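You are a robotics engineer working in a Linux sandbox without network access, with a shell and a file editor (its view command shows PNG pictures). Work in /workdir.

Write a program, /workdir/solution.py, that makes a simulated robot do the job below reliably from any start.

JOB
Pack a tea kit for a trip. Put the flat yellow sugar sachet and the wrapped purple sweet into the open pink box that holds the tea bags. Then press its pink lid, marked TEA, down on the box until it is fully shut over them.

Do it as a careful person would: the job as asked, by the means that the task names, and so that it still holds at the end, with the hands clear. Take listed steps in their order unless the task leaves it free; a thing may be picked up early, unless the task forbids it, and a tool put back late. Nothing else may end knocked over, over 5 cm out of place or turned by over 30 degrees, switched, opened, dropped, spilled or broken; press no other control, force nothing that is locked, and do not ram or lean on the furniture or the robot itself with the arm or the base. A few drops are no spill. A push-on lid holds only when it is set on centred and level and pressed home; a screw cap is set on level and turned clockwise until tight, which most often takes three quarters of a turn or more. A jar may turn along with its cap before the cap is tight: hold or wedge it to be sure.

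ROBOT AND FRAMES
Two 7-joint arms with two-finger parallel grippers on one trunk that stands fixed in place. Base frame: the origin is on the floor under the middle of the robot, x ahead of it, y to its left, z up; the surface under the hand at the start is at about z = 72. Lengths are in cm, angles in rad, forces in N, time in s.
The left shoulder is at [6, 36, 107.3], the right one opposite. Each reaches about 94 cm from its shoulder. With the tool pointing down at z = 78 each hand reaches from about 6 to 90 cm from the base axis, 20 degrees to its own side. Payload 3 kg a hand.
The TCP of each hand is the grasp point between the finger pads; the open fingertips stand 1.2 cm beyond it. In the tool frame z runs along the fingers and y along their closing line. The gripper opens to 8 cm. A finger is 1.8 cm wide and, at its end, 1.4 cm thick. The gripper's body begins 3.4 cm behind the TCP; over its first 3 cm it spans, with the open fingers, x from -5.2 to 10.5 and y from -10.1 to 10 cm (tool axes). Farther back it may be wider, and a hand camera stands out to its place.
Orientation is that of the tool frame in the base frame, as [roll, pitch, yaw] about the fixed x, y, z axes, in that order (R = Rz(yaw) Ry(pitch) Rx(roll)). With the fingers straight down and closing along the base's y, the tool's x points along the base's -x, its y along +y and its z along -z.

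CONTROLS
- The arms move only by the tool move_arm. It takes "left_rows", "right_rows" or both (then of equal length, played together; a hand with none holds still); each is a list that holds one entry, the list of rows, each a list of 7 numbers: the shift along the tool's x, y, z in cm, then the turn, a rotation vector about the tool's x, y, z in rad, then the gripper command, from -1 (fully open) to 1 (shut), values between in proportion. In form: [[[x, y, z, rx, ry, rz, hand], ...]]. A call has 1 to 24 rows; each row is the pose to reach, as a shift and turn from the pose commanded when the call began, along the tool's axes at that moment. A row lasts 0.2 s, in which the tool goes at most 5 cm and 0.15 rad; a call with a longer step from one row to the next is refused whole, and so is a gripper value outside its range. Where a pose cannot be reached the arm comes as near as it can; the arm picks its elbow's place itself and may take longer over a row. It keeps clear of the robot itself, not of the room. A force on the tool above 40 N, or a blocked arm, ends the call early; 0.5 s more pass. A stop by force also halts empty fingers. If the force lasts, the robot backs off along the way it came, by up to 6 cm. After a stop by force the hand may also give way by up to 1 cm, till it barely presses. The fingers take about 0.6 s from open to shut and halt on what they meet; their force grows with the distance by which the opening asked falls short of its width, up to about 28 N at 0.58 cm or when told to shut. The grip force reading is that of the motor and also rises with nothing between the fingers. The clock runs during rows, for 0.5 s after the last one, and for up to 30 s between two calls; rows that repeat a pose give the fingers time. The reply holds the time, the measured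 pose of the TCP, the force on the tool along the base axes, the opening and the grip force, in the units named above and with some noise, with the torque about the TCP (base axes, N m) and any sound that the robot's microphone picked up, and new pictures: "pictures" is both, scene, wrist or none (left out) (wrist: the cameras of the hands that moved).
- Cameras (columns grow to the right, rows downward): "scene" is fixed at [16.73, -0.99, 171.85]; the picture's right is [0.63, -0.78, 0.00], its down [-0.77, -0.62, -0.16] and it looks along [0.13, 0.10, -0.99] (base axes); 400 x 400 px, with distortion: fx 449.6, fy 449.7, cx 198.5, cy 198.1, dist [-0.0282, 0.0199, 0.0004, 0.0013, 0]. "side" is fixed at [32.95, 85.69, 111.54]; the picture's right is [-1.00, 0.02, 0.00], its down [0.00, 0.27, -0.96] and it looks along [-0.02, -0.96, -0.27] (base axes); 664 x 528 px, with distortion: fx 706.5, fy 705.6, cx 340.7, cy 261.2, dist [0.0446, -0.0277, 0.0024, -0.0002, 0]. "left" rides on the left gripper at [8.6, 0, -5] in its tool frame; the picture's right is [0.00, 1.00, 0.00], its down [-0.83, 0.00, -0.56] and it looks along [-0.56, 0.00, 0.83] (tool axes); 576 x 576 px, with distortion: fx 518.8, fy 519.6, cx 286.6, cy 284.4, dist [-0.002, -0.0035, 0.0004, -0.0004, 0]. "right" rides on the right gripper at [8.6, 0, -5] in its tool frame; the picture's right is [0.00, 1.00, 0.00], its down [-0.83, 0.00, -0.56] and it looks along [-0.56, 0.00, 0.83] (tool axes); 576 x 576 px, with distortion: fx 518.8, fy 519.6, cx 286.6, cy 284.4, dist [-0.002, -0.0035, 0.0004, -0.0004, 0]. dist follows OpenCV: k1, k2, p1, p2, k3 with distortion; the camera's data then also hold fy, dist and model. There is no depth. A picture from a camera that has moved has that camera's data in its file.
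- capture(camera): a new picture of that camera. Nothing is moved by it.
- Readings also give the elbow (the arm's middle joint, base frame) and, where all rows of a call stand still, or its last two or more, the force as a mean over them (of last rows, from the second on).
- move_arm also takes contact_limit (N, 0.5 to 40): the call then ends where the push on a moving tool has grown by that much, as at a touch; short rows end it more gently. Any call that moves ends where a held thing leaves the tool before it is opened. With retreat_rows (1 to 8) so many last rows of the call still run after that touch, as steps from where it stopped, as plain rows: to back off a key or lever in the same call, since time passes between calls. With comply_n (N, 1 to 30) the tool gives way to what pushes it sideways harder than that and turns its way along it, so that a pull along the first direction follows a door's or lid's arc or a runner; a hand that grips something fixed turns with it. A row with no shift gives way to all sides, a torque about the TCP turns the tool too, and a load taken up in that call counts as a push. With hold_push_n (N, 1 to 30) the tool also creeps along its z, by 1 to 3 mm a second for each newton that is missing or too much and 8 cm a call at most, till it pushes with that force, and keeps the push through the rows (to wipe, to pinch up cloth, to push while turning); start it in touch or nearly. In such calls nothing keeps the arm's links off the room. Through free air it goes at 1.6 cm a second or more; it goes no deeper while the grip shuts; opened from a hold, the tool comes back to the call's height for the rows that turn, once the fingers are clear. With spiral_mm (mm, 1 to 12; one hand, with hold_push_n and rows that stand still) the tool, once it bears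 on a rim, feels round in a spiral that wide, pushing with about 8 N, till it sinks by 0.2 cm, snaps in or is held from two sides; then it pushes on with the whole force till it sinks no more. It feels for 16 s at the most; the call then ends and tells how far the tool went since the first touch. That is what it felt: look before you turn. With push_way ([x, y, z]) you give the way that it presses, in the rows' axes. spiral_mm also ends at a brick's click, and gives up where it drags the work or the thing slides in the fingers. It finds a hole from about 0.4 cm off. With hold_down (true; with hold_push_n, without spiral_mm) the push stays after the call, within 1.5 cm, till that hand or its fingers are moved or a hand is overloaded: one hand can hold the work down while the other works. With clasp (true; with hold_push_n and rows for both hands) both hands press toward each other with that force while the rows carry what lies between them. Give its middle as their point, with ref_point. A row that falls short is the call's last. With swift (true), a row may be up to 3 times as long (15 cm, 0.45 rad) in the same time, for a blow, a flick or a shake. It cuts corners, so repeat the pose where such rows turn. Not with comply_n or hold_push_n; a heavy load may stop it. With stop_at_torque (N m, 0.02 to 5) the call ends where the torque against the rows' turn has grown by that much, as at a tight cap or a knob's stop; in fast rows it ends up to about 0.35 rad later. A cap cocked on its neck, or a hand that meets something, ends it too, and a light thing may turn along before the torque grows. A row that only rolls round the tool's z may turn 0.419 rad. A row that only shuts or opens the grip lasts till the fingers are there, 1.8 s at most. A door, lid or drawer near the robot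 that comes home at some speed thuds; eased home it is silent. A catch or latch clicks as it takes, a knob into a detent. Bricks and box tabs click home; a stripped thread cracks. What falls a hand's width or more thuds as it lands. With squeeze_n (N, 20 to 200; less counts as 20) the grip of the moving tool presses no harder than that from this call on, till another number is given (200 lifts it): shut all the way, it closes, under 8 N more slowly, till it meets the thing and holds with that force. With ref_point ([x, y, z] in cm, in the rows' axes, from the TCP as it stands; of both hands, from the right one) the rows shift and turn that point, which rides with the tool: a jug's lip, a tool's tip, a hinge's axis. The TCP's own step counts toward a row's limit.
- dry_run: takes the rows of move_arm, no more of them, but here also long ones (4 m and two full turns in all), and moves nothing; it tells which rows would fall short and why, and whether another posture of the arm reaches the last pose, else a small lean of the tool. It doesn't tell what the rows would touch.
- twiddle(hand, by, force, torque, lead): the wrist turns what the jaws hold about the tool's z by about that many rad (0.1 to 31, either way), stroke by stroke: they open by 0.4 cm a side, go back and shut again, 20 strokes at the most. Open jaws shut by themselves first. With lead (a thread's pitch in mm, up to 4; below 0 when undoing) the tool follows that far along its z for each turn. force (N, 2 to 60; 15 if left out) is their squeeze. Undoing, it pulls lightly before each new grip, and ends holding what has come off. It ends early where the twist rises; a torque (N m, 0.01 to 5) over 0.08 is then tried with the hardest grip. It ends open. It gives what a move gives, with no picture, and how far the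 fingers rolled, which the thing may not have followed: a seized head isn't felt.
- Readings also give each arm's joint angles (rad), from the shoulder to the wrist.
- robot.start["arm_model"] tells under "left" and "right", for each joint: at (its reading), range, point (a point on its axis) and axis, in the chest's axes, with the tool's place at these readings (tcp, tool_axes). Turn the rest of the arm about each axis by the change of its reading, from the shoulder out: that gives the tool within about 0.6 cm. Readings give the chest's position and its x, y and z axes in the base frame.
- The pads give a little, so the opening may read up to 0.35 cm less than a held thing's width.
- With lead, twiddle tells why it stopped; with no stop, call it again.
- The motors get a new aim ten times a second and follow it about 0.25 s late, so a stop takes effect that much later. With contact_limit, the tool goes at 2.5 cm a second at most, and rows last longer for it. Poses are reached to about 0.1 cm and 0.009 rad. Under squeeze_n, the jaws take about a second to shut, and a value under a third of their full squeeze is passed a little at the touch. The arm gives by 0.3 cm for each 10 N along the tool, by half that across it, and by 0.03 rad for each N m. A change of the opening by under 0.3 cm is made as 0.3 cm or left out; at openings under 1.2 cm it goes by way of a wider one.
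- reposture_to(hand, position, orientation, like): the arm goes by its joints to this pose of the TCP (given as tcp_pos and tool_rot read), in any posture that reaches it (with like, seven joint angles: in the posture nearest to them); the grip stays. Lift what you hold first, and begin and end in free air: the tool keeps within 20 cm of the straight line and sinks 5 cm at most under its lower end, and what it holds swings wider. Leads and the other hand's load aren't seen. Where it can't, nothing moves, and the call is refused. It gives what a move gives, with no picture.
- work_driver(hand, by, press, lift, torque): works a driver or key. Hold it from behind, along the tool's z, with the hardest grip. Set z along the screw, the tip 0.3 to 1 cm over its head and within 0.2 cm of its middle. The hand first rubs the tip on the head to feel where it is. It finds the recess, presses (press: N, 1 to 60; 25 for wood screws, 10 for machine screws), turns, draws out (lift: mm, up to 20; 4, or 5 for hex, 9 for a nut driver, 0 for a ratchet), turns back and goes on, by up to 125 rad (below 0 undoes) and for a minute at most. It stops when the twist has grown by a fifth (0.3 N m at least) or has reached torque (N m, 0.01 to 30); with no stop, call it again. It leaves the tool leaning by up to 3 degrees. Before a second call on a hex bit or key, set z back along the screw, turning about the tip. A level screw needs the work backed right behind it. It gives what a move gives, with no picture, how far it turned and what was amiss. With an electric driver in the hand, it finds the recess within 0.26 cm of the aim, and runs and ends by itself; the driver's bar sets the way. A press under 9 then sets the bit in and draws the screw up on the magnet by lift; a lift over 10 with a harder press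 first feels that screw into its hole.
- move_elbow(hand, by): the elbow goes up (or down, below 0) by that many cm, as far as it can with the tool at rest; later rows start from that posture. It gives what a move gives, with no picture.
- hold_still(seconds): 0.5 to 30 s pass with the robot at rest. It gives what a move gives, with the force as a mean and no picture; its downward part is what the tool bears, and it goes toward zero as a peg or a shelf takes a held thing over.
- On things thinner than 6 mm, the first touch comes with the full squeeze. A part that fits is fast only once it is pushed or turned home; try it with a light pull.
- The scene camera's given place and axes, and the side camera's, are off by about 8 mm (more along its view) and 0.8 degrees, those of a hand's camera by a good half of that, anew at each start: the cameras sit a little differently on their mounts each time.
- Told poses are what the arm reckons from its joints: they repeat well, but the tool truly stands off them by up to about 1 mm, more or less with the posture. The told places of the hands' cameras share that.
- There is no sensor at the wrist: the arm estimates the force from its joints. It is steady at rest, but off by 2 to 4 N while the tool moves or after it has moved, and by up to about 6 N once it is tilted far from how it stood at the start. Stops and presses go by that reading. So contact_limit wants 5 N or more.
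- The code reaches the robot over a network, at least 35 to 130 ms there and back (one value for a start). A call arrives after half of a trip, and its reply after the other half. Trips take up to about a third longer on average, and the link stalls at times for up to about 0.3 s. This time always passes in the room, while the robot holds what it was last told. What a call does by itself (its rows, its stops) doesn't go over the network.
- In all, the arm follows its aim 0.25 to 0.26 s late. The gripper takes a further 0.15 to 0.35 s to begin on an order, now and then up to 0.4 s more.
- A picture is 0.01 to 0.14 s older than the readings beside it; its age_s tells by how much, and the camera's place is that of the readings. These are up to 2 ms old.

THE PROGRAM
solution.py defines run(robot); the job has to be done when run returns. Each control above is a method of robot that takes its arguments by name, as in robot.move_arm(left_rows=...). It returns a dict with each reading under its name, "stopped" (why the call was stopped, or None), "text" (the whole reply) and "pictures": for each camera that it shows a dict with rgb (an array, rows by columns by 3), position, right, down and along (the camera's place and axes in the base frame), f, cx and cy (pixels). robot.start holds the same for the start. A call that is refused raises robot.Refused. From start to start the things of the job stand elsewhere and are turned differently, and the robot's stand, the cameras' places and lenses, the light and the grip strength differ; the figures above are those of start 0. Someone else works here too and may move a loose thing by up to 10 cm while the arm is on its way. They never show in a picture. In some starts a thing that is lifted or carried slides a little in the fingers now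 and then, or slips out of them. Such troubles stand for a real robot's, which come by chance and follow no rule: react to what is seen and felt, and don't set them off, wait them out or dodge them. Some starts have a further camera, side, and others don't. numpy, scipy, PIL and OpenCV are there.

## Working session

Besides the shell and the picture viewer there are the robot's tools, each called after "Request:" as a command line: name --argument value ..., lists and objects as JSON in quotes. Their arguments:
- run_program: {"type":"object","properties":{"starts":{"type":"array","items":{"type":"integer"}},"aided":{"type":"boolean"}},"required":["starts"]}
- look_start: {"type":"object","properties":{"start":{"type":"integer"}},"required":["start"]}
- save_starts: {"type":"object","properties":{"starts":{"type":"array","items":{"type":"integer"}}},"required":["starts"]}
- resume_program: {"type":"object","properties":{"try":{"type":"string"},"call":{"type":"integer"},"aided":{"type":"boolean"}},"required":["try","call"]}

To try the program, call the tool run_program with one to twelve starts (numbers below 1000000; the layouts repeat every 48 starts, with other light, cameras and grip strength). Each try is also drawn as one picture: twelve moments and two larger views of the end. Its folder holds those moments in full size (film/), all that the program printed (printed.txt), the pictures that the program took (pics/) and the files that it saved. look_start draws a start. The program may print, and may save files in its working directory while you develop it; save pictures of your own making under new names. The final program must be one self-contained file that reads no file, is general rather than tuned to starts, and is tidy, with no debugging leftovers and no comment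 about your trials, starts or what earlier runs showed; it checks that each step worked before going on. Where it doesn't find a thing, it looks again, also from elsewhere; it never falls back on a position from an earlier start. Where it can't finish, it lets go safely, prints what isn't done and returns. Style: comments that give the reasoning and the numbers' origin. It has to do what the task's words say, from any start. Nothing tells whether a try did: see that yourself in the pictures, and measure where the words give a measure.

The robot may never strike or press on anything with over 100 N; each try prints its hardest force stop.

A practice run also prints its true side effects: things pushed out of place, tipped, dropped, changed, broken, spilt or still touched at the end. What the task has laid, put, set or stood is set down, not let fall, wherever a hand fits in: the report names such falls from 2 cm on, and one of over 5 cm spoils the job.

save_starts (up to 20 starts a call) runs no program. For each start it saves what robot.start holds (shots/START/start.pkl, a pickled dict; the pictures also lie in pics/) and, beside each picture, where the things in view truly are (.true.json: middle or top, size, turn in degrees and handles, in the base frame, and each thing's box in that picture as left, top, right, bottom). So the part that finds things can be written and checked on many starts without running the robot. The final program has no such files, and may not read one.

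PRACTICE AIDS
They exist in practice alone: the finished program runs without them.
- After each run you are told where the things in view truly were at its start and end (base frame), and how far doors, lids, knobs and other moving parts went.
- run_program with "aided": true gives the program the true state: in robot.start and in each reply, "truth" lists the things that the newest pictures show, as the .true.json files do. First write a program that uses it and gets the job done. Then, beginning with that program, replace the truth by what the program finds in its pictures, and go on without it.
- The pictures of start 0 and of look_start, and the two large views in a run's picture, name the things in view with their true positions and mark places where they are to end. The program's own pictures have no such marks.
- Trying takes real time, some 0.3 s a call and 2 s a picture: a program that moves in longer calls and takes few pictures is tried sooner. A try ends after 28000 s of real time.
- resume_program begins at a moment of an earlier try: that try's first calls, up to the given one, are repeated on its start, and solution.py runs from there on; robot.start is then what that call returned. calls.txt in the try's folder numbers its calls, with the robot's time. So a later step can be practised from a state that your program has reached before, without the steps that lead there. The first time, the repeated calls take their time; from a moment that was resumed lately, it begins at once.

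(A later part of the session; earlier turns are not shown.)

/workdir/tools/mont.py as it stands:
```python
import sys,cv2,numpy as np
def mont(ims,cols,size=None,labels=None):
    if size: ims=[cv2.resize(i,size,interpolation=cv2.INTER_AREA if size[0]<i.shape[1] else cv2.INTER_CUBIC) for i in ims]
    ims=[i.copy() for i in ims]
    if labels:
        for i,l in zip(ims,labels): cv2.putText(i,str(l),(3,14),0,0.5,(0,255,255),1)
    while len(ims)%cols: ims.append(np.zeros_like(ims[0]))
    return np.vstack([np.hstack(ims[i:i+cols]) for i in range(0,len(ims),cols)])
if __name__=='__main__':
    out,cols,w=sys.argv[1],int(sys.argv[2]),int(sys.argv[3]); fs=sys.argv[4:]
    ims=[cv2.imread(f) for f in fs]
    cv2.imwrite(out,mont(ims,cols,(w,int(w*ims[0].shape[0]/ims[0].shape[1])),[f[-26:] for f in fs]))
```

View /workdir/tmp/m1.png

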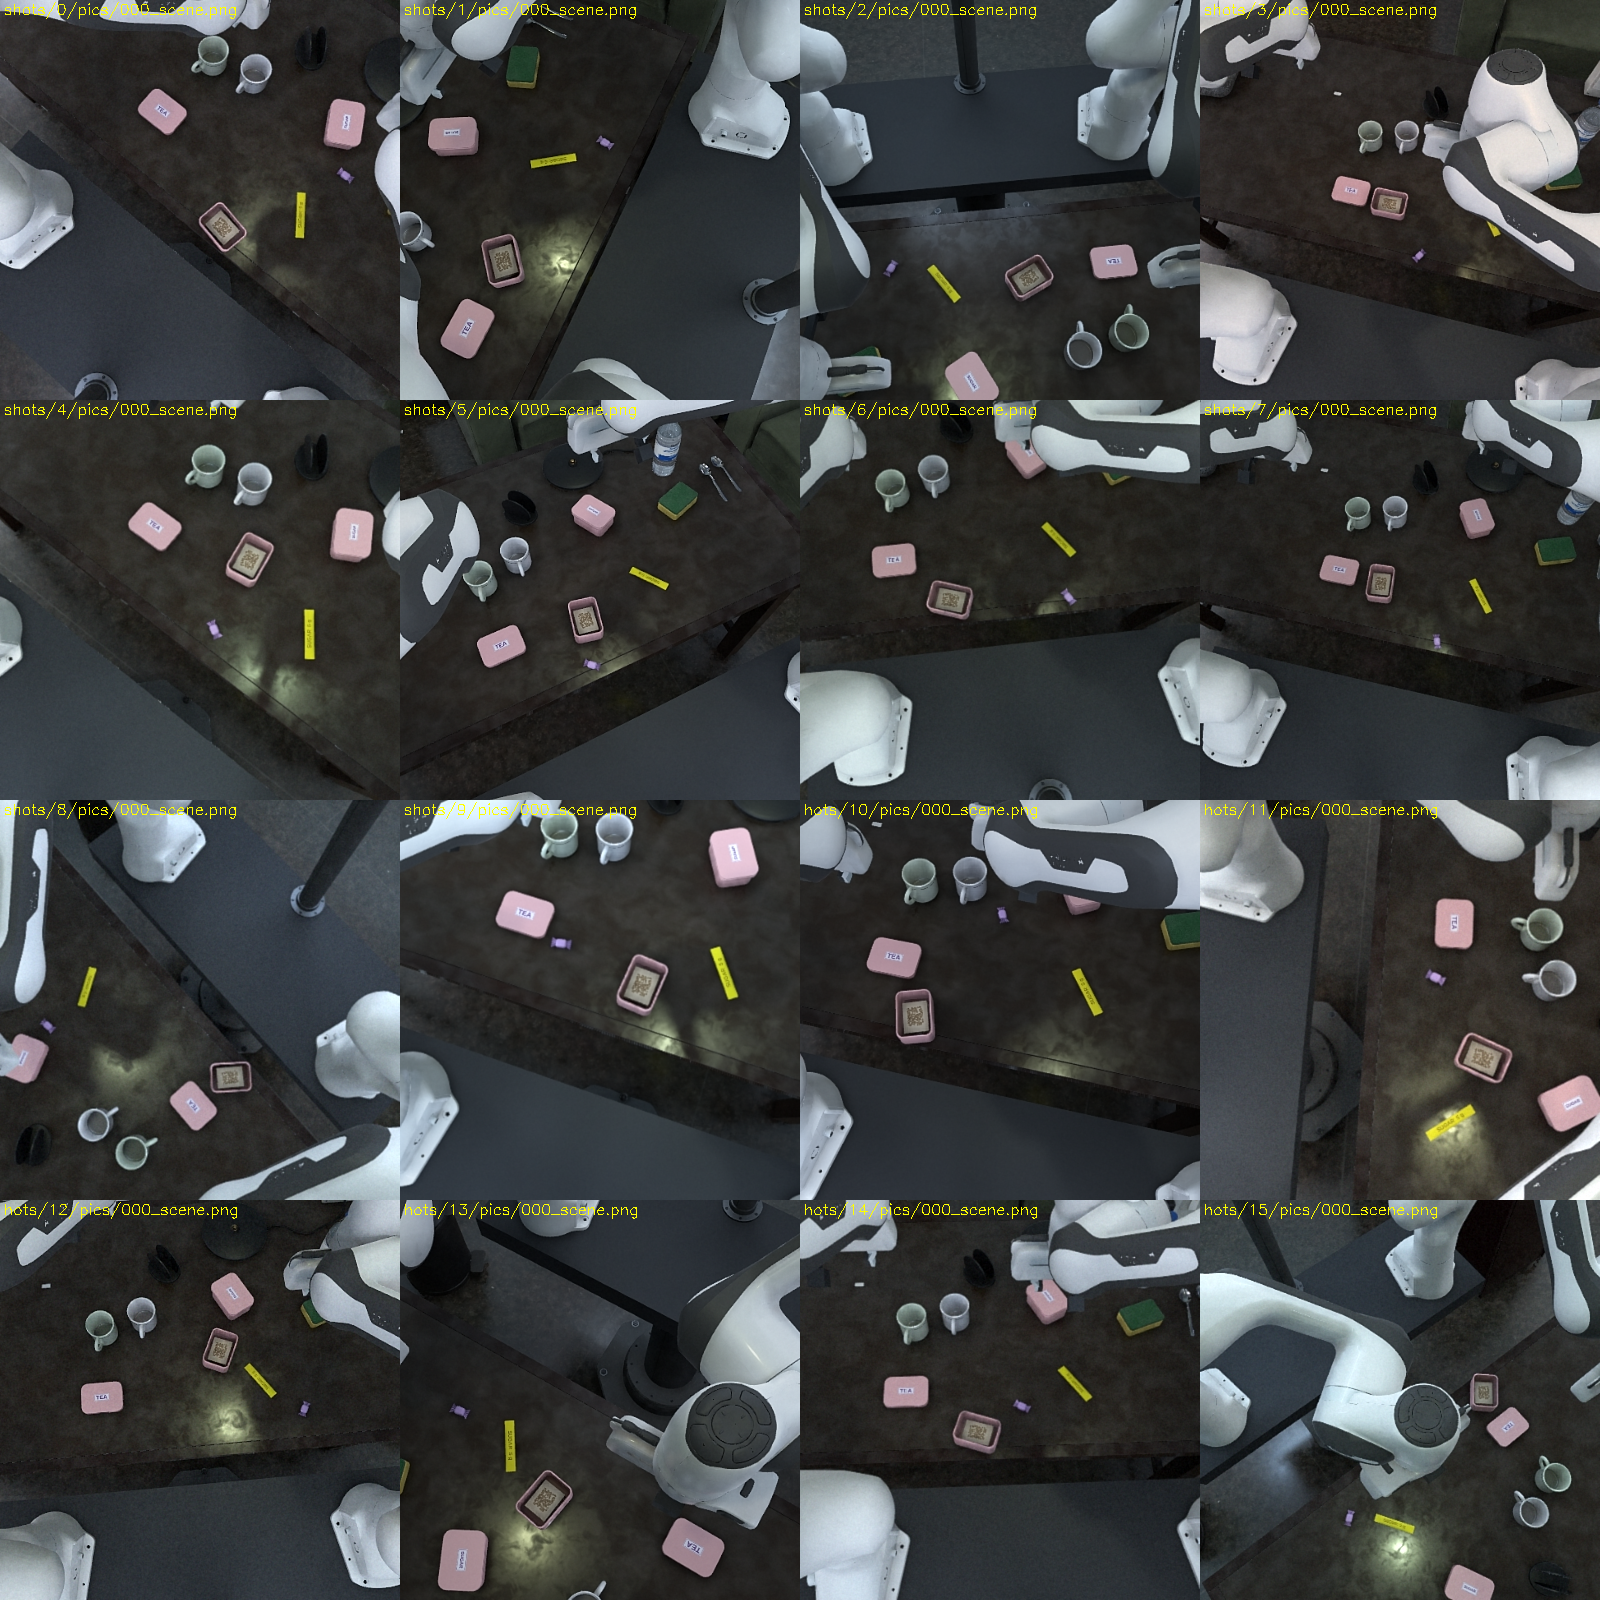

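```bash
cd /workdir; python3 tools/mont.py tmp/m2.png 3 576 shots/13/pics/000_right.png shots/13/pics/000_left.png shots/15/pics/000_right.png shots/15/pics/000_left.png shots/16/pics/000_right.png shots/16/pics/000_left.png; python3 tools/mont.py tmp/m3.png 3 560 $(for i in 1 2 3 4 5 6; do echo shots/$i/pics/000_side.png; done); python3 - <<'E'
import json
for s in (1,3):
  for t in json.load(open(f'/workdir/shots/{s}/pics/000_scene.true.json'))['things']:
    if any(k in t['name'] for k in ('tea','sachet')): print(t)
E
```

```text
{'name': 'yellow sugar sachet', 'centre': [35.0, -10.0, 72.3], 'corners': [[39.0, -8.2, 72.3], [38.1, -6.8, 72.3], [30.9, -11.8, 72.3], [31.9, -13.2, 72.3]], 'top_z': 72.7, 'box': [130, 154, 176, 168]}
{'name': 'pink tea box', 'top': [33.6, 14.6, 72.3], 'size': [8.2, 5.6], 'yaw': -49.0}
{'name': 'pink tea box', 'centre': [33.6, 14.6, 74.3], 'size': [9.2, 6.6, 4.6], 'yaw': -49.0, 'tilt': 0, 'foot_top_z': [72.0, 76.6], 'box': [81, 234, 125, 288]}
{'name': 'pink tea box lid', 'centre': [34.0, 29.0, 72.5], 'size': [10.0, 7.4, 1.1], 'yaw': -90.0, 'tilt': 0, 'foot_top_z': [72.0, 73.1], 'box': [40, 299, 94, 359]}
{'name': 'tea bag', 'centre': [33.6, 14.6, 74.4], 'corners': [[36.8, 14.3, 74.4], [33.5, 17.8, 74.4], [30.4, 14.9, 74.4], [33.7, 11.3, 74.4]], 'top_z': 74.8, 'box': [88, 244, 118, 279]}
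{'name': 'tea bag', 'centre': [33.6, 14.6, 73.6], 'corners': [[36.8, 14.2, 73.6], [33.1, 17.9, 73.6], [30.4, 15.0, 73.6], [34.1, 11.3, 73.6]], 'top_z': 74.0, 'box': [96, 245, 119, 280]}
{'name': 'tea bag', 'centre': [33.6, 14.6, 72.8], 'corners': [[36.8, 14.0, 72.8], [33.8, 17.8, 72.8], [30.4, 15.1, 72.8], [33.4, 11.3, 72.8]], 'top_z': 73.2, 'box': [97, 247, 119, 280]}
{'name': 'yellow sugar sachet', 'centre': [45.0, -15.0, 72.3], 'corners': [[49.1, -13.2, 72.3], [48.1, -11.8, 72.3], [41.0, -16.8, 72.3], [41.9, -18.2, 72.3]], 'top_z': 72.7, 'box': [287, 221, 301, 237]}
{'name': 'pink tea box', 'top': [42.0, 12.4, 72.3], 'size': [8.2, 5.6], 'yaw': 91.0}
{'name': 'pink tea box', 'centre': [42.0, 12.4, 74.3], 'size': [9.2, 6.6, 4.6], 'yaw': 91.0, 'tilt': 0, 'foot_top_z': [72.0, 76.6], 'box': [170, 187, 208, 220]}
{'name': 'tea bag', 'centre': [42.0, 12.4, 74.4], 'corners': [[44.3, 10.1, 74.4], [44.0, 14.9, 74.4], [39.7, 14.7, 74.4], [40.0, 9.9, 74.4]], 'top_z': 74.8, 'box': [177, 195, 202, 214]}
{'name': 'tea bag', 'centre': [42.0, 12.4, 73.6], 'corners': [[43.8, 9.6, 73.6], [44.1, 14.9, 73.6], [40.2, 15.2, 73.6], [39.9, 9.9, 73.6]], 'top_z': 74.0}
{'name': 'tea bag', 'centre': [42.0, 12.4, 72.8], 'corners': [[44.1, 9.9, 72.8], [43.8, 15.2, 72.8], [39.9, 14.9, 72.8], [40.2, 9.6, 72.8]], 'top_z': 73.2}
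{'name': 'pink tea box lid', 'centre': [44.0, 24.0, 72.5], 'size': [10.0, 7.4, 1.1], 'yaw': -90.0, 'tilt': 0, 'foot_top_z': [72.0, 73.1], 'box': [132, 176, 171, 206]}
```

View /workdir/tmp/m2.png

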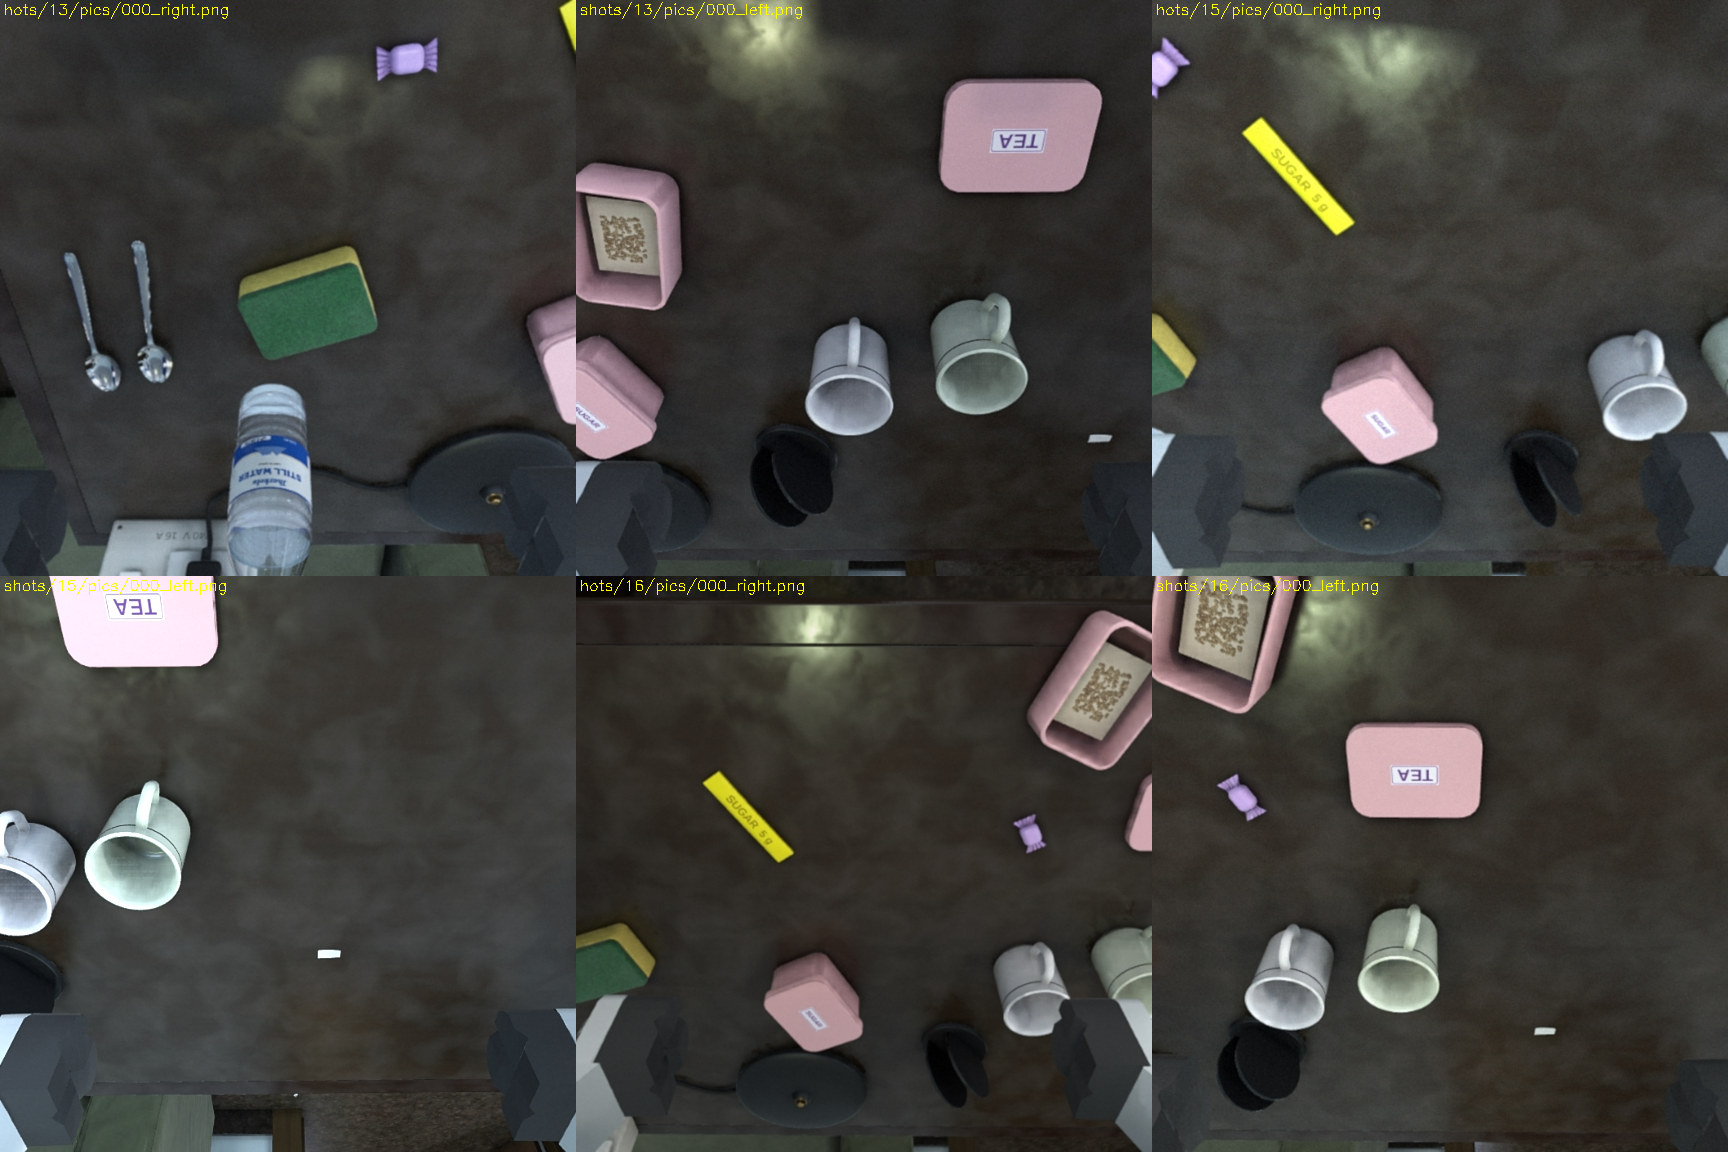

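View /workdir/tmp/m3.png

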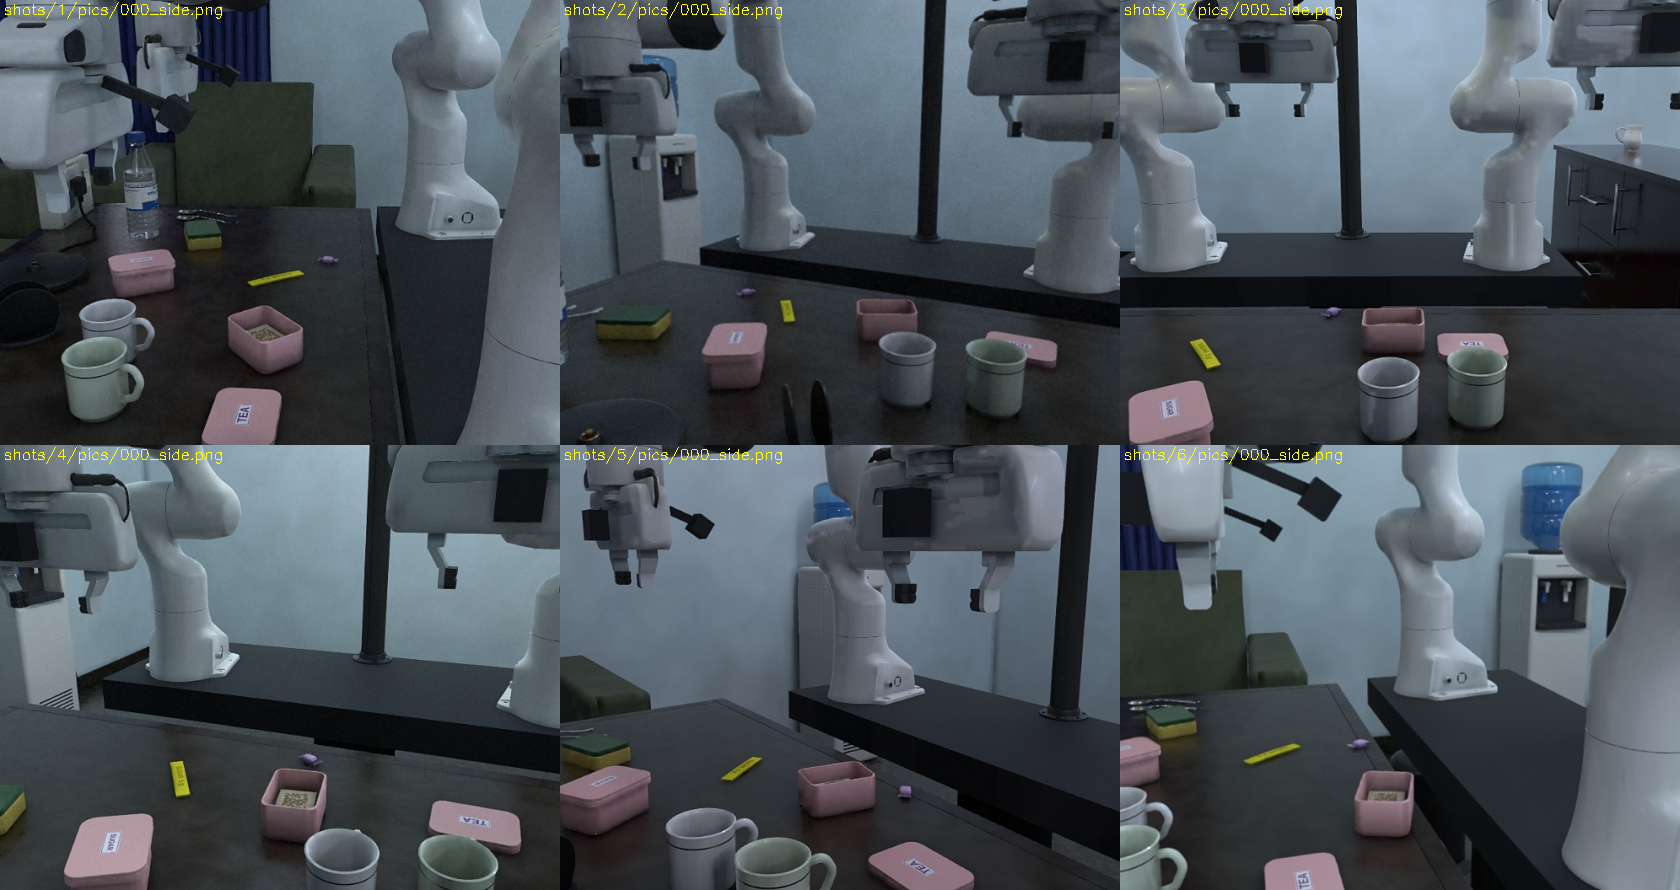

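```bash
cd /workdir; cat > tools/base.py <<'E'
import numpy as np, cv2, pickle
from scipy.spatial.transform import Rotation as Rot
def down(yaw, pitch=0.0):
    # tool x heading = yaw
    c,s=np.cos(yaw),np.sin(yaw)
    R=np.array([[c,s,0],[s,-c,0],[0,0,-1.]])
    return R@Rot.from_rotvec([0,pitch,0]).as_matrix()
class Bot:
    def __init__(s,robot):
        s.r=robot; s.last=robot.start; s.g={'left':-1.,'right':-1.}; s.log=[]
    def pose(s,h):
        return np.array(s.last[h+'_tcp_pos'],float), Rot.from_euler('xyz',s.last[h+'_tool_rot']).as_matrix()
    def note(s,r,tag=''):
        s.last=r; s.log.append((tag,r))
        return r
    def go(s,h,p=None,R=None,w=None,step=4.0,hold=0,tag='',**kw):
        if w is not None: s.g[h]=1-w/4.
        while True:
            p0,R0=s.pose(h)
            pp=p0 if p is None else np.array(p,float); RR=R0 if R is None else R
            d=R0.T@(pp-p0); rv=Rot.from_matrix(R0.T@RR).as_rotvec()
            n=max(1,int(np.ceil(max(np.linalg.norm(d)/step,np.linalg.norm(rv)/0.14))))
            m=min(n,24-hold)
            rows=[[*map(float,d*k/n),*map(float,rv*k/n),s.g[h]] for k in range(1,m+1)]
            rows+= [rows[-1]]*hold
            k2=dict(kw)
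            if m<n: k2.pop('pictures',None)
            r=s.note(s.r.move_arm(**{h+'_rows':[rows]},**k2),tag)
            p1,R1=s.pose(h)
            if m==n or r['stopped']:
                print(tag,h,'t',r['time'],'pos',p1,'err',np.round(p1-pp,2),'rot',np.round(Rot.from_matrix(R1@RR.T).as_rotvec(),3),'F',r[h+'_ft_force'],'w',r[h+'_grip_width'],r[h+'_gripper_force'],'j',r[h+'_joint angles'],r['stopped'] or '',[l for l in r['text'].split('\n') if 'sound' in l.lower() or 'hear' in l.lower()] or '')
                return r
    def save(s): pickle.dump(s.log,open('log.pkl','wb'))
def things(r):
    T={}
    tr=r['truth']
    if isinstance(tr,dict): tr=tr.get('things',tr)
    for t in tr:
        if 'centre' in t: T.setdefault(t['name'],t)
    return T
def axis(t):
    if 'corners' in t:
        c=np.array(t['corners']);e=[np.linalg.norm(c[i]-c[(i+1)%4]) for i in range(2)]
        i=int(np.argmax(e)); v=c[i]-c[i+1]+c[(i+3)%4]-c[(i+2)%4]
        return np.arctan2(v[1],v[0])
    return np.radians(t['yaw'])
def near(a,b): return b+((a-b+np.pi/2)%np.pi-np.pi/2)
E
cat > tools/e1.py <<'E'
def run(robot):
    b=Bot(robot)
    print(type(robot.start['truth']), [a for a in dir(robot) if not a.startswith('_')])
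    T=things(robot.start)
    box=T['pink tea box']; sa=T['yellow sugar sachet']; sw=T['wrapped sweet']; lid=T['pink tea box lid']
    def view(h,c,yaw,dist,pitch=0.,off=0.0,pics='wrist'):
        R=down(yaw,pitch); al=R@np.array([-0.56,0,0.83]); cam=np.array(c)-al*dist
        return b.go(h,cam-R@np.array([8.6,0,-5]),R,pictures=pics,tag='view',hold=1)
    try:
        b.go('left',[35,45,100],down(np.pi))
        c=np.array(box['centre']); 
        r=view('right',c,np.pi,28); print(r['text'])
        view('right',c,np.pi,19,-0.45,pics='both')
        view('right',c,np.pi+1.2,22)
        view('right',c,np.pi+2.4,22)
        view('right',c,np.pi,22)
        view('right',c,np.pi-0.8,22)
        view('right',sw['centre'],np.pi,20)
        c=np.array(sa['centre']); y=near(axis(sa),np.pi)
        view('right',c,y,20)
        b.go('right',[c[0],c[1],78],down(y),w=4,pictures='both',tag='pre')
        b.go('right',[c[0],c[1],72.8],down(y),step=0.5,contact_limit=6,tag='touch')
        p,_=b.pose('right')
        b.go('right',[c[0],c[1],73.35],down(y),tag='grasp h',pictures='both')
        b.go('right',w=0,squeeze_n=20,hold=3,tag='close',pictures='both')
        b.go('right',[c[0],c[1],82],down(y),tag='lift',pictures='both')
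        r=robot.capture(camera='side'); print(r['text']); b.log.append(('side',r))
        c=np.array(box['centre']); y2=near(axis(box)+np.radians(30),np.pi+0.5)
        b.go('right',[c[0],c[1],82],down(y2),tag='over',pictures='both')
        b.go('right',[c[0],c[1],78.3],down(y2),tag='over',pictures='both')
        b.go('right',[c[0],c[1],76.2],down(y2),tag='in',step=0.5,contact_limit=6,pictures='both')
        b.go('right',w=2.4,hold=3,tag='open',pictures='both')
        r=b.go('right',[c[0],c[1],84],down(y2),tag='up',pictures='both')
        r=view('right',c,y2,19,-0.45,pics='both')
        print(r['truth'])
    finally: b.save()
E
cat tools/base.py tools/e1.py > solution.py
```

```text
(no output)
```

Request:
run_program --starts '[1]' --aided true

```text
start 1: the program ran to its end; ended at 40 s after 21 calls; force stops 0; side effects: none; picture: runs/003_start1/film.png
truly, at the start (base frame, cm): yellow sugar sachet middle [35.0, -10.0, 72.3]; pink tea box top [33.6, 14.6, 72.3], turned -49.0 degrees; wrapped sweet middle [26.5, -18.7, 72.5], turned 171.0 degrees; pink tea box middle [33.6, 14.6, 74.3], turned -49.0 degrees; pink sugar box lid middle [56.5, -5.0, 76.5], turned 28.0 degrees; gold-banded cup middle [49.2, 27.8, 75.5], turned 165.0 degrees; pink sugar box middle [56.5, -5.0, 74.3], turned 28.0 degrees; lid middle [65.0, -31.0, 93.0], turned -90.0 degrees; gold-banded cup middle [51.6, 17.6, 75.5], turned 175.0 degrees; pink tea box lid middle [34.0, 29.0, 72.5], turned -90.0 degrees; sponge middle [52.0, -28.0, 73.6]; tea bag middle [33.6, 14.6, 74.4]; water bottle middle [65.0, -31.0, 82.6], turned -90.0 degrees; tea bag middle [33.6, 14.6, 73.6]; small paper scrap middle [65.4, 42.7, 72.1], its own corners [[64.9, 43.8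, 72.1], [64.9, 41.6, 72.1], [65.9, 41.6, 72.1], [65.9, 43.8, 72.0]], 100% lying open; tea bag middle [33.6, 14.6, 72.8]
truly, at the end (base frame, cm): yellow sugar sachet middle [33.9, 10.9, 77.2]; pink tea box top [33.6, 14.6, 72.3], turned -49.0 degrees; wrapped sweet middle [26.5, -18.7, 72.5], turned 171.0 degrees; pink tea box middle [33.6, 14.6, 74.3], turned -49.0 degrees; tea bag middle [33.6, 14.6, 74.4]; tea bag middle [33.6, 14.6, 73.6]; tea bag middle [33.6, 14.6, 72.8]; pink tea box lid middle [34.0, 29.0, 72.5], turned -90.0 degrees; gold-banded cup middle [51.6, 17.6, 75.5], turned 175.0 degrees; gold-banded cup middle [49.2, 27.8, 75.5], turned 165.0 degrees; pink sugar box lid middle [56.5, -5.0, 76.5], turned 28.0 degrees; pink sugar box middle [56.5, -5.0, 74.3], turned 28.0 degrees; black napkin holder middle [67.5, 11.5, 75.7], turned -140.0 degrees; small paper scrap middle [65.4, 42.7, 72.1], its own corners [[64.9, 43.8, 72.1], [64.9, 41.6, 72.1], [65.9, 41.6, 72.1], [65.9, 43.8, 72.0]], 100% lying open; sponge middle [52.0, -28.0, 73.6]
truly, parts that move: kettle base contact slides from 0 (shut) to 4 (open) mm: -0 at the start, -0 to -0 on the way, -0 at the end
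82 11.04 82.28] err [ 6.39 -5.68 -0.83] rot [0.126 0.437 0.116] F [-1.4, 1.1, -0.2] w 2.42 0.1 j [2.859, -1.719, -1.606, 2.117, -1.714, 1.613, 2.049]  
[{'name': 'yellow sugar sachet', 'centre': [33.9, 10.9, 77.2], 'corners': [[38.1, 10.2, 77.0], [30.2, 13.2, 76.9], [29.6, 11.6, 77.2], [37.5, 8.6, 77.3]], 'top_z': 78.0}, {'name': 'pink tea box', 'top': [33.6, 14.6, 72.3], 'size': [8.2, 5.6], 'yaw': -49.0}, {'name': 'wrapped sweet', 'centre': [26.5, -18.7, 72.5], 'size': [3.6, 2.0, 1.1], 'yaw': 171.0, 'tilt': 0, 'foot_top_z': [72.0, 73.1]}, {'name': 'pink tea box', 'centre': [33.6, 14.6, 74.3], 'size': [9.2, 6.6, 4.6], 'yaw': -49.0, 'tilt': 0, 'foot_top_z': [72.0, 76.6]}, {'name': 'tea bag', 'centre': [33.6, 14.6, 74.4], 'corners': [[36.8, 14.3, 74.4], [33.5, 17.8, 74.4], [30.4, 14.9, 74.4], [33.7, 11.3, 74.4]], 'top_z': 74.8}, {'name': 'tea bag', 'centre': [33.6, 14.6, 73.6], 'corners': [[36.8, 14.2, 73.6], [33.1, 17.9, 73.6], [30.4, 15.0, 73.6], [34.1, 11.3, 73.6]], 'top_z': 74.0}, {'name': 'tea bag', 'centre': [33.6, 14.6, 72.8], 'corners': [[36.8, 14.0, 72.8], [33.8, 17.8, 72.8], [30.4, 15.1, 72.8], [33.4, 11.3, 72.8]], 'top_z': 73.2}, {'name': 'pink tea box lid', 'centre': [34.0, 29.0, 72.5], 'size': [10.0, 7.4, 1.1], 'yaw': -90.0, 'tilt': 0, 'foot_top_z': [72.0, 73.1]}, {'name': 'gold-banded cup', 'centre': [51.6, 17.6, 75.5], 'size': [9.5, 6.6, 7.0], 'yaw': 175.0, 'tilt': 0, 'foot_top_z': [72.0, 79.0], 'handles': [[47.6, 18.0, 76.3]]}, {'name': 'gold-banded cup', 'centre': [49.2, 27.8, 75.5], 'size': [9.5, 6.6, 7.0], 'yaw': 165.0, 'tilt': 0, 'foot_top_z': [72.0, 79.0], 'handles': [[45.3, 28.9, 76.3]]}, {'name': 'pink sugar box lid', 'centre': [56.5, -5.0, 76.5], 'size': [10.0, 7.4, 1.1], 'yaw': 28.0, 'tilt': 0, 'foot_top_z': [75.9, 77.0]}, {'name': 'pink sugar box',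 'centre': [56.5, -5.0, 74.3], 'size': [9.2, 6.6, 4.6], 'yaw': 28.0, 'tilt': 0, 'foot_top_z': [72.0, 76.6]}, {'name': 'black napkin holder', 'centre': [67.5, 11.5, 75.7], 'size': [9.6, 7.7, 7.4], 'yaw': -140.0, 'tilt': 0, 'foot_top_z': [72.0, 79.4]}, {'name': 'small paper scrap', 'centre': [65.4, 42.7, 72.1], 'corners': [[65.9, 41.6, 72.1], [65.9, 43.8, 72.0], [64.9, 43.8, 72.1], [64.9, 41.6, 72.1]], 'top_z': 72.2, 'own_corners': [[64.9, 43.8, 72.1], [64.9, 41.6, 72.1], [65.9, 41.6, 72.1], [65.9, 43.8, 72.0]], 'lies_open': 1.0}, {'name': 'sponge', 'centre': [52.0, -28.0, 73.6], 'corners': [[56.3, -31.2, 72.3], [53.3, -22.8, 72.3], [47.6, -24.8, 73.7], [50.7, -33.2, 74.9]], 'top_z': 75.2}]
```

```bash
cd /workdir; ls runs/003_start1 runs/003_start1/pics; cut -c1-420 runs/003_start1/printed.txt | head -50; cat runs/003_start1/calls.txt | cut -c1-200
```

```text
runs/003_start1:
calls.txt
film
film.png
log.pkl
pics
printed.txt
solution.py

runs/003_start1/pics:
000_left.json
000_left.png
000_right.json
000_right.png
000_scene.json
000_scene.png
000_side.json
000_side.png
002_right.json
002_right.png
003_right.json
003_right.png
003_scene.json
003_scene.png
004_right.json
004_right.png
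005_right.json
005_right.png
007_right.json
007_right.png
008_right.json
008_right.png
010_right.json
010_right.png
011_right.json
011_right.png
013_right.json
013_right.png
013_scene.json
013_scene.png
015_right.json
015_right.png
015_scene.json
015_scene.png
016_right.json
016_right.png
016_scene.json
016_scene.png
017_right.json
017_right.png
017_scene.json
017_scene.png
018_side.json
018_side.png
019_right.json
019_right.png
019_scene.json
019_scene.png
020_right.json
020_right.png
020_scene.json
020_scene.png
021_right.json
021_right.png
021_scene.json
021_scene.png
022_right.json
022_right.png
022_scene.json
022_scene.png
023_right.json
023_right.png
023_scene.json
023_scene.png
024_right.json
024_right.png
024_scene.json
024_scene.png
<class 'list'> ['Refused', 'start']
 left t 1.6 pos [34.95 45.01 99.96] err [-0.05  0.01 -0.04] rot [-0.004 -0.002  0.001] F [0.7, -0.2, -1.2] w 8.01 0.0 j [-0.162, -0.719, -0.157, 2.911, -0.122, 0.946, -0.209]  
view right t 4.1 pos [26.46 14.64 92.59] err [-0.06  0.04  0.05] rot [-0.001 -0.     0.   ] F [0.3, -0.7, -1.0] w 8.01 0.1 j [0.799, 0.213, 0.389, 2.222, -0.122, 0.726, 1.272]  
time: 4.1
left_tcp_pos: [34.97, 44.97, 99.98]
left_tool_rot: [-3.141, 0.0, -3.142]
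left_ft_force: [-0.2, -0.4, -0.9]
left_wrist_torque: [-0.05, -0.26, 0.08]
left_grip_width: 8.01
left_gripper_force: 0.1
left_joint angles: [-0.162, -0.717, -0.154, 2.909, -0.124, 0.948, -0.204]
left_elbow: [-8.61, 34.89, 136.48]
right_tcp_pos: [26.46, 14.64, 92.59]
right_tool_rot: [-3.141, 0.0, 3.142]
right_ft_force: [0.3, -0.7, -1.0]
right_wrist_torque: [0.02, -0.07, -0.12]
right_grip_width: 8.01
right_gripper_force: 0.1
right_joint angles: [0.799, 0.213, 0.389, 2.222, -0.122, 0.726, 1.272]
right_elbow: [13.62, -23.7, 136.59]
right joints allow a turn about the tool's z of: [0.873, -5.411]
chest position: [-0.01, -0.0, 107.29]
chest axes: [[1.0, 0.0001, 0.0], [-0.0001, 1.0, 0.0], [0.0, 0.0, 1.0]]
view right t 5.7 pos [27.16 14.62 83.15] err [0.08 0.02 0.04] rot [ 0.004  0.003 -0.002] F [-0.6, 2.3, 1.5] w 8.01 0.0 j [1.124, 0.401, 0.093, 2.238, -0.977, 0.552, 2.07]  
view right t 8.5 pos [32.2  11.15 87.51] err [-0.05  0.02 -0.05] rot [-0.005  0.001  0.003] F [-0.3, -0.2, -0.3] w 8.01 0.1 j [0.463, 0.346, 0.59, 2.25, -0.326, 0.632, 0.091]  
view right t 11.0 pos [36.37 12.   87.62] err [ 0.03 -0.09  0.06] rot [-0.    -0.003 -0.001] F [-2.2, 1.7, -0.3] w 8.01 0.1 j [0.258, 0.475, 0.754, 2.135, -0.503, 0.71, -1.049]  
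view right t 15.4 pos [29.88 14.63 87.51] err [-0.    0.03 -0.05] rot [ 0.004 -0.004  0.002] F [-0.2, 0.3, 0.8] w 8.01 0.1 j [0.766, 0.351, 0.36, 2.187, -0.211, 0.63, 1.274]  
view right t 17.4 pos [31.01 17.27 87.56] err [0. 0. 0.] rot [-0.003 -0.    -0.002] F [-0.6, 0.5, 0.5] w 8.01 0.0 j [0.918, 0.405, 0.216, 2.073, -0.138, 0.679, 2.026]  
view right t 21.4 pos [ 24.57 -15.1   84.45] err [0.67 3.6  0.35] rot [ 0.002 -0.002 -0.082] F [-0.8, 0.4, 0.7] w 8.01 0.0 j [1.689, -0.375, -1.147, 3.032, -0.93, 0.431, 1.536]  
view right t 23.2 pos [ 32.83 -11.47  83.89] err [-0.04  0.02 -0.01] rot [-0.003  0.007 -0.001] F [-2.4, -0.3, -0.2] w 8.01 0.1 j [2.269, -0.333, -1.716, 2.777, -0.826, 0.457, 0.71]  
pre right t 24.7 pos [35.01 -9.97 77.97] err [ 0.01  0.03 -0.03] rot [-0.    -0.003 -0.001] F [-1.1, -0.1, -0.2] w 4.0 0.0 j [2.672, -0.578, -2.182, 2.608, -1.237, 0.494, 0.993]  
touch right t 27.7 pos [35.08 -9.99 73.22] err [0.08 0.01 0.42] rot [ 0.001 -0.002 -0.001] F [-2.0, 0.1, 2.3] w 3.98 0.1 j [2.585, -0.915, -2.164, 2.519, -1.58, 0.716, 1.15] stopped in row 11 (right hand): the force on the tool changed by as much as was asked; the commanded pose now lies on the row's line, as far along as the tool got 
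grasp h right t 28.4 pos [ 35.   -10.05  73.34] err [ 0.   -0.05 -0.01] rot [-0.    -0.003 -0.004] F [-1.7, 0.9, -0.4] w 4.0 0.2 j [2.581, -0.911, -2.162, 2.524, -1.58, 0.716, 1.152]  
close right t 31.6 pos [ 35.   -10.01  73.46] err [0.   0.04 0.12] rot [-0.     0.     0.009] F [-2.1, 0.7, 3.8] w 0.02 38.0 j [2.58, -0.908, -2.159, 2.524, -1.576, 0.716, 1.141]  
lift right t 32.8 pos [ 35.   -10.06  81.86] err [ 0.   -0.06 -0.14] rot [-0.001  0.002 -0.003] F [-1.2, 0.9, 0.0] w 0.02 38.0 j [2.34, -0.759, -1.838, 2.634, -1.285, 0.764, 0.984]  
taken
over right t 35.1 pos [33.83 10.93 82.15] err [ 0.23 -3.67  0.15] rot [0.003 0.004 0.134] F [-1.3, 0.4, 0.0] w 0.0 38.2 j [2.857, -1.723, -1.607, 2.117, -1.716, 1.613, 2.03]  
over right t 35.9 pos [33.87 10.9  82.16] err [ 0.27 -3.7   3.86] rot [0.005 0.003 0.126] F [-1.6, 0.8, 0.1] w 0.0 37.8 j [2.855, -1.721, -1.607, 2.119, -1.717, 1.613, 2.037]  
in right t 36.7 pos [33.87 10.91 82.16] err [ 0.27 -3.69  5.96] rot [0.005 0.003 0.126] F [-1.7, 0.6, 0.1] w 0.0 37.9 j [2.855, -1.721, -1.607, 2.119, -1.716, 1.613, 2.039]  
open right t 38.5 pos [33.86 10.91 82.06] err [-0.01  0.   -0.1 ] rot [0. 0. 0.] F [-1.3, 0.6, 0.9] w 2.42 0.0 j [2.855, -1.723, -1.609, 2.119, -1.717, 1.611, 2.039]  
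up right t 39.2 pos [33.81 11.04 82.29] err [ 0.21 -3.56 -1.71] rot [0.005 0.004 0.115] F [-1.5, 1.0, -0.4] w 2.42 0.0 j [2.859, -1.719, -1.606, 2.117, -1.714, 1.614, 2.049]  
view right t 40.0 pos [33.82 11.04 82.28] err [ 6.39 -5.68 -0.83] rot [0.126 0.437 0.116] F [-1.4, 1.1, -0.2] w 2.42 0.1 j [2.859, -1.719, -1.606, 2.117, -1.714, 1.613, 2.049]  
[{'name': 'yellow sugar sachet', 'centre': [33.9, 10.9, 77.2], 'corners': [[38.1, 10.2, 77.0], [30.2, 13.2, 76.9], [29.6, 11.6, 77.2], [37.5, 8.6, 77.3]], 'top_z': 78.0}, {'name': 'pink tea box', 'top': [33.6, 14.6, 72.3], 'size': [8.2, 5.6], 'yaw': -49.0}, {'name': 'wrapped sweet', 'centre': [26.5, -18.7, 72.5], 'size': [3.6, 2.0, 1.1], 'yaw': 171.0, 'tilt': 0, 'foot_top_z': [72.0, 73.1]}, {'name': 'pink tea box', '
1 1.6 s move_arm
2 4.1 s move_arm
3 5.7 s move_arm
4 8.5 s move_arm
5 11.0 s move_arm
6 15.4 s move_arm
7 17.4 s move_arm
8 21.4 s move_arm
9 23.2 s move_arm
10 24.7 s move_arm
11 27.7 s move_arm
12 28.4 s move_arm
13 31.6 s move_arm
14 32.8 s move_arm
15 32.9 s capture
16 35.1 s move_arm
17 35.9 s move_arm
18 36.7 s move_arm
19 38.5 s move_arm
20 39.2 s move_arm
21 40.0 s move_arm
```

View /workdir/runs/003_start1/film.png

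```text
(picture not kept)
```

```bash
cd /workdir; P=runs/003_start1/pics; python3 tools/mont.py tmp/m.png 3 576 $P/003_right.png $P/004_right.png $P/010_right.png $P/011_right.png $P/015_right.png $P/016_right.png $P/017_right.png $P/013_right.png $P/022_right.png
```

```text
(no output)
```

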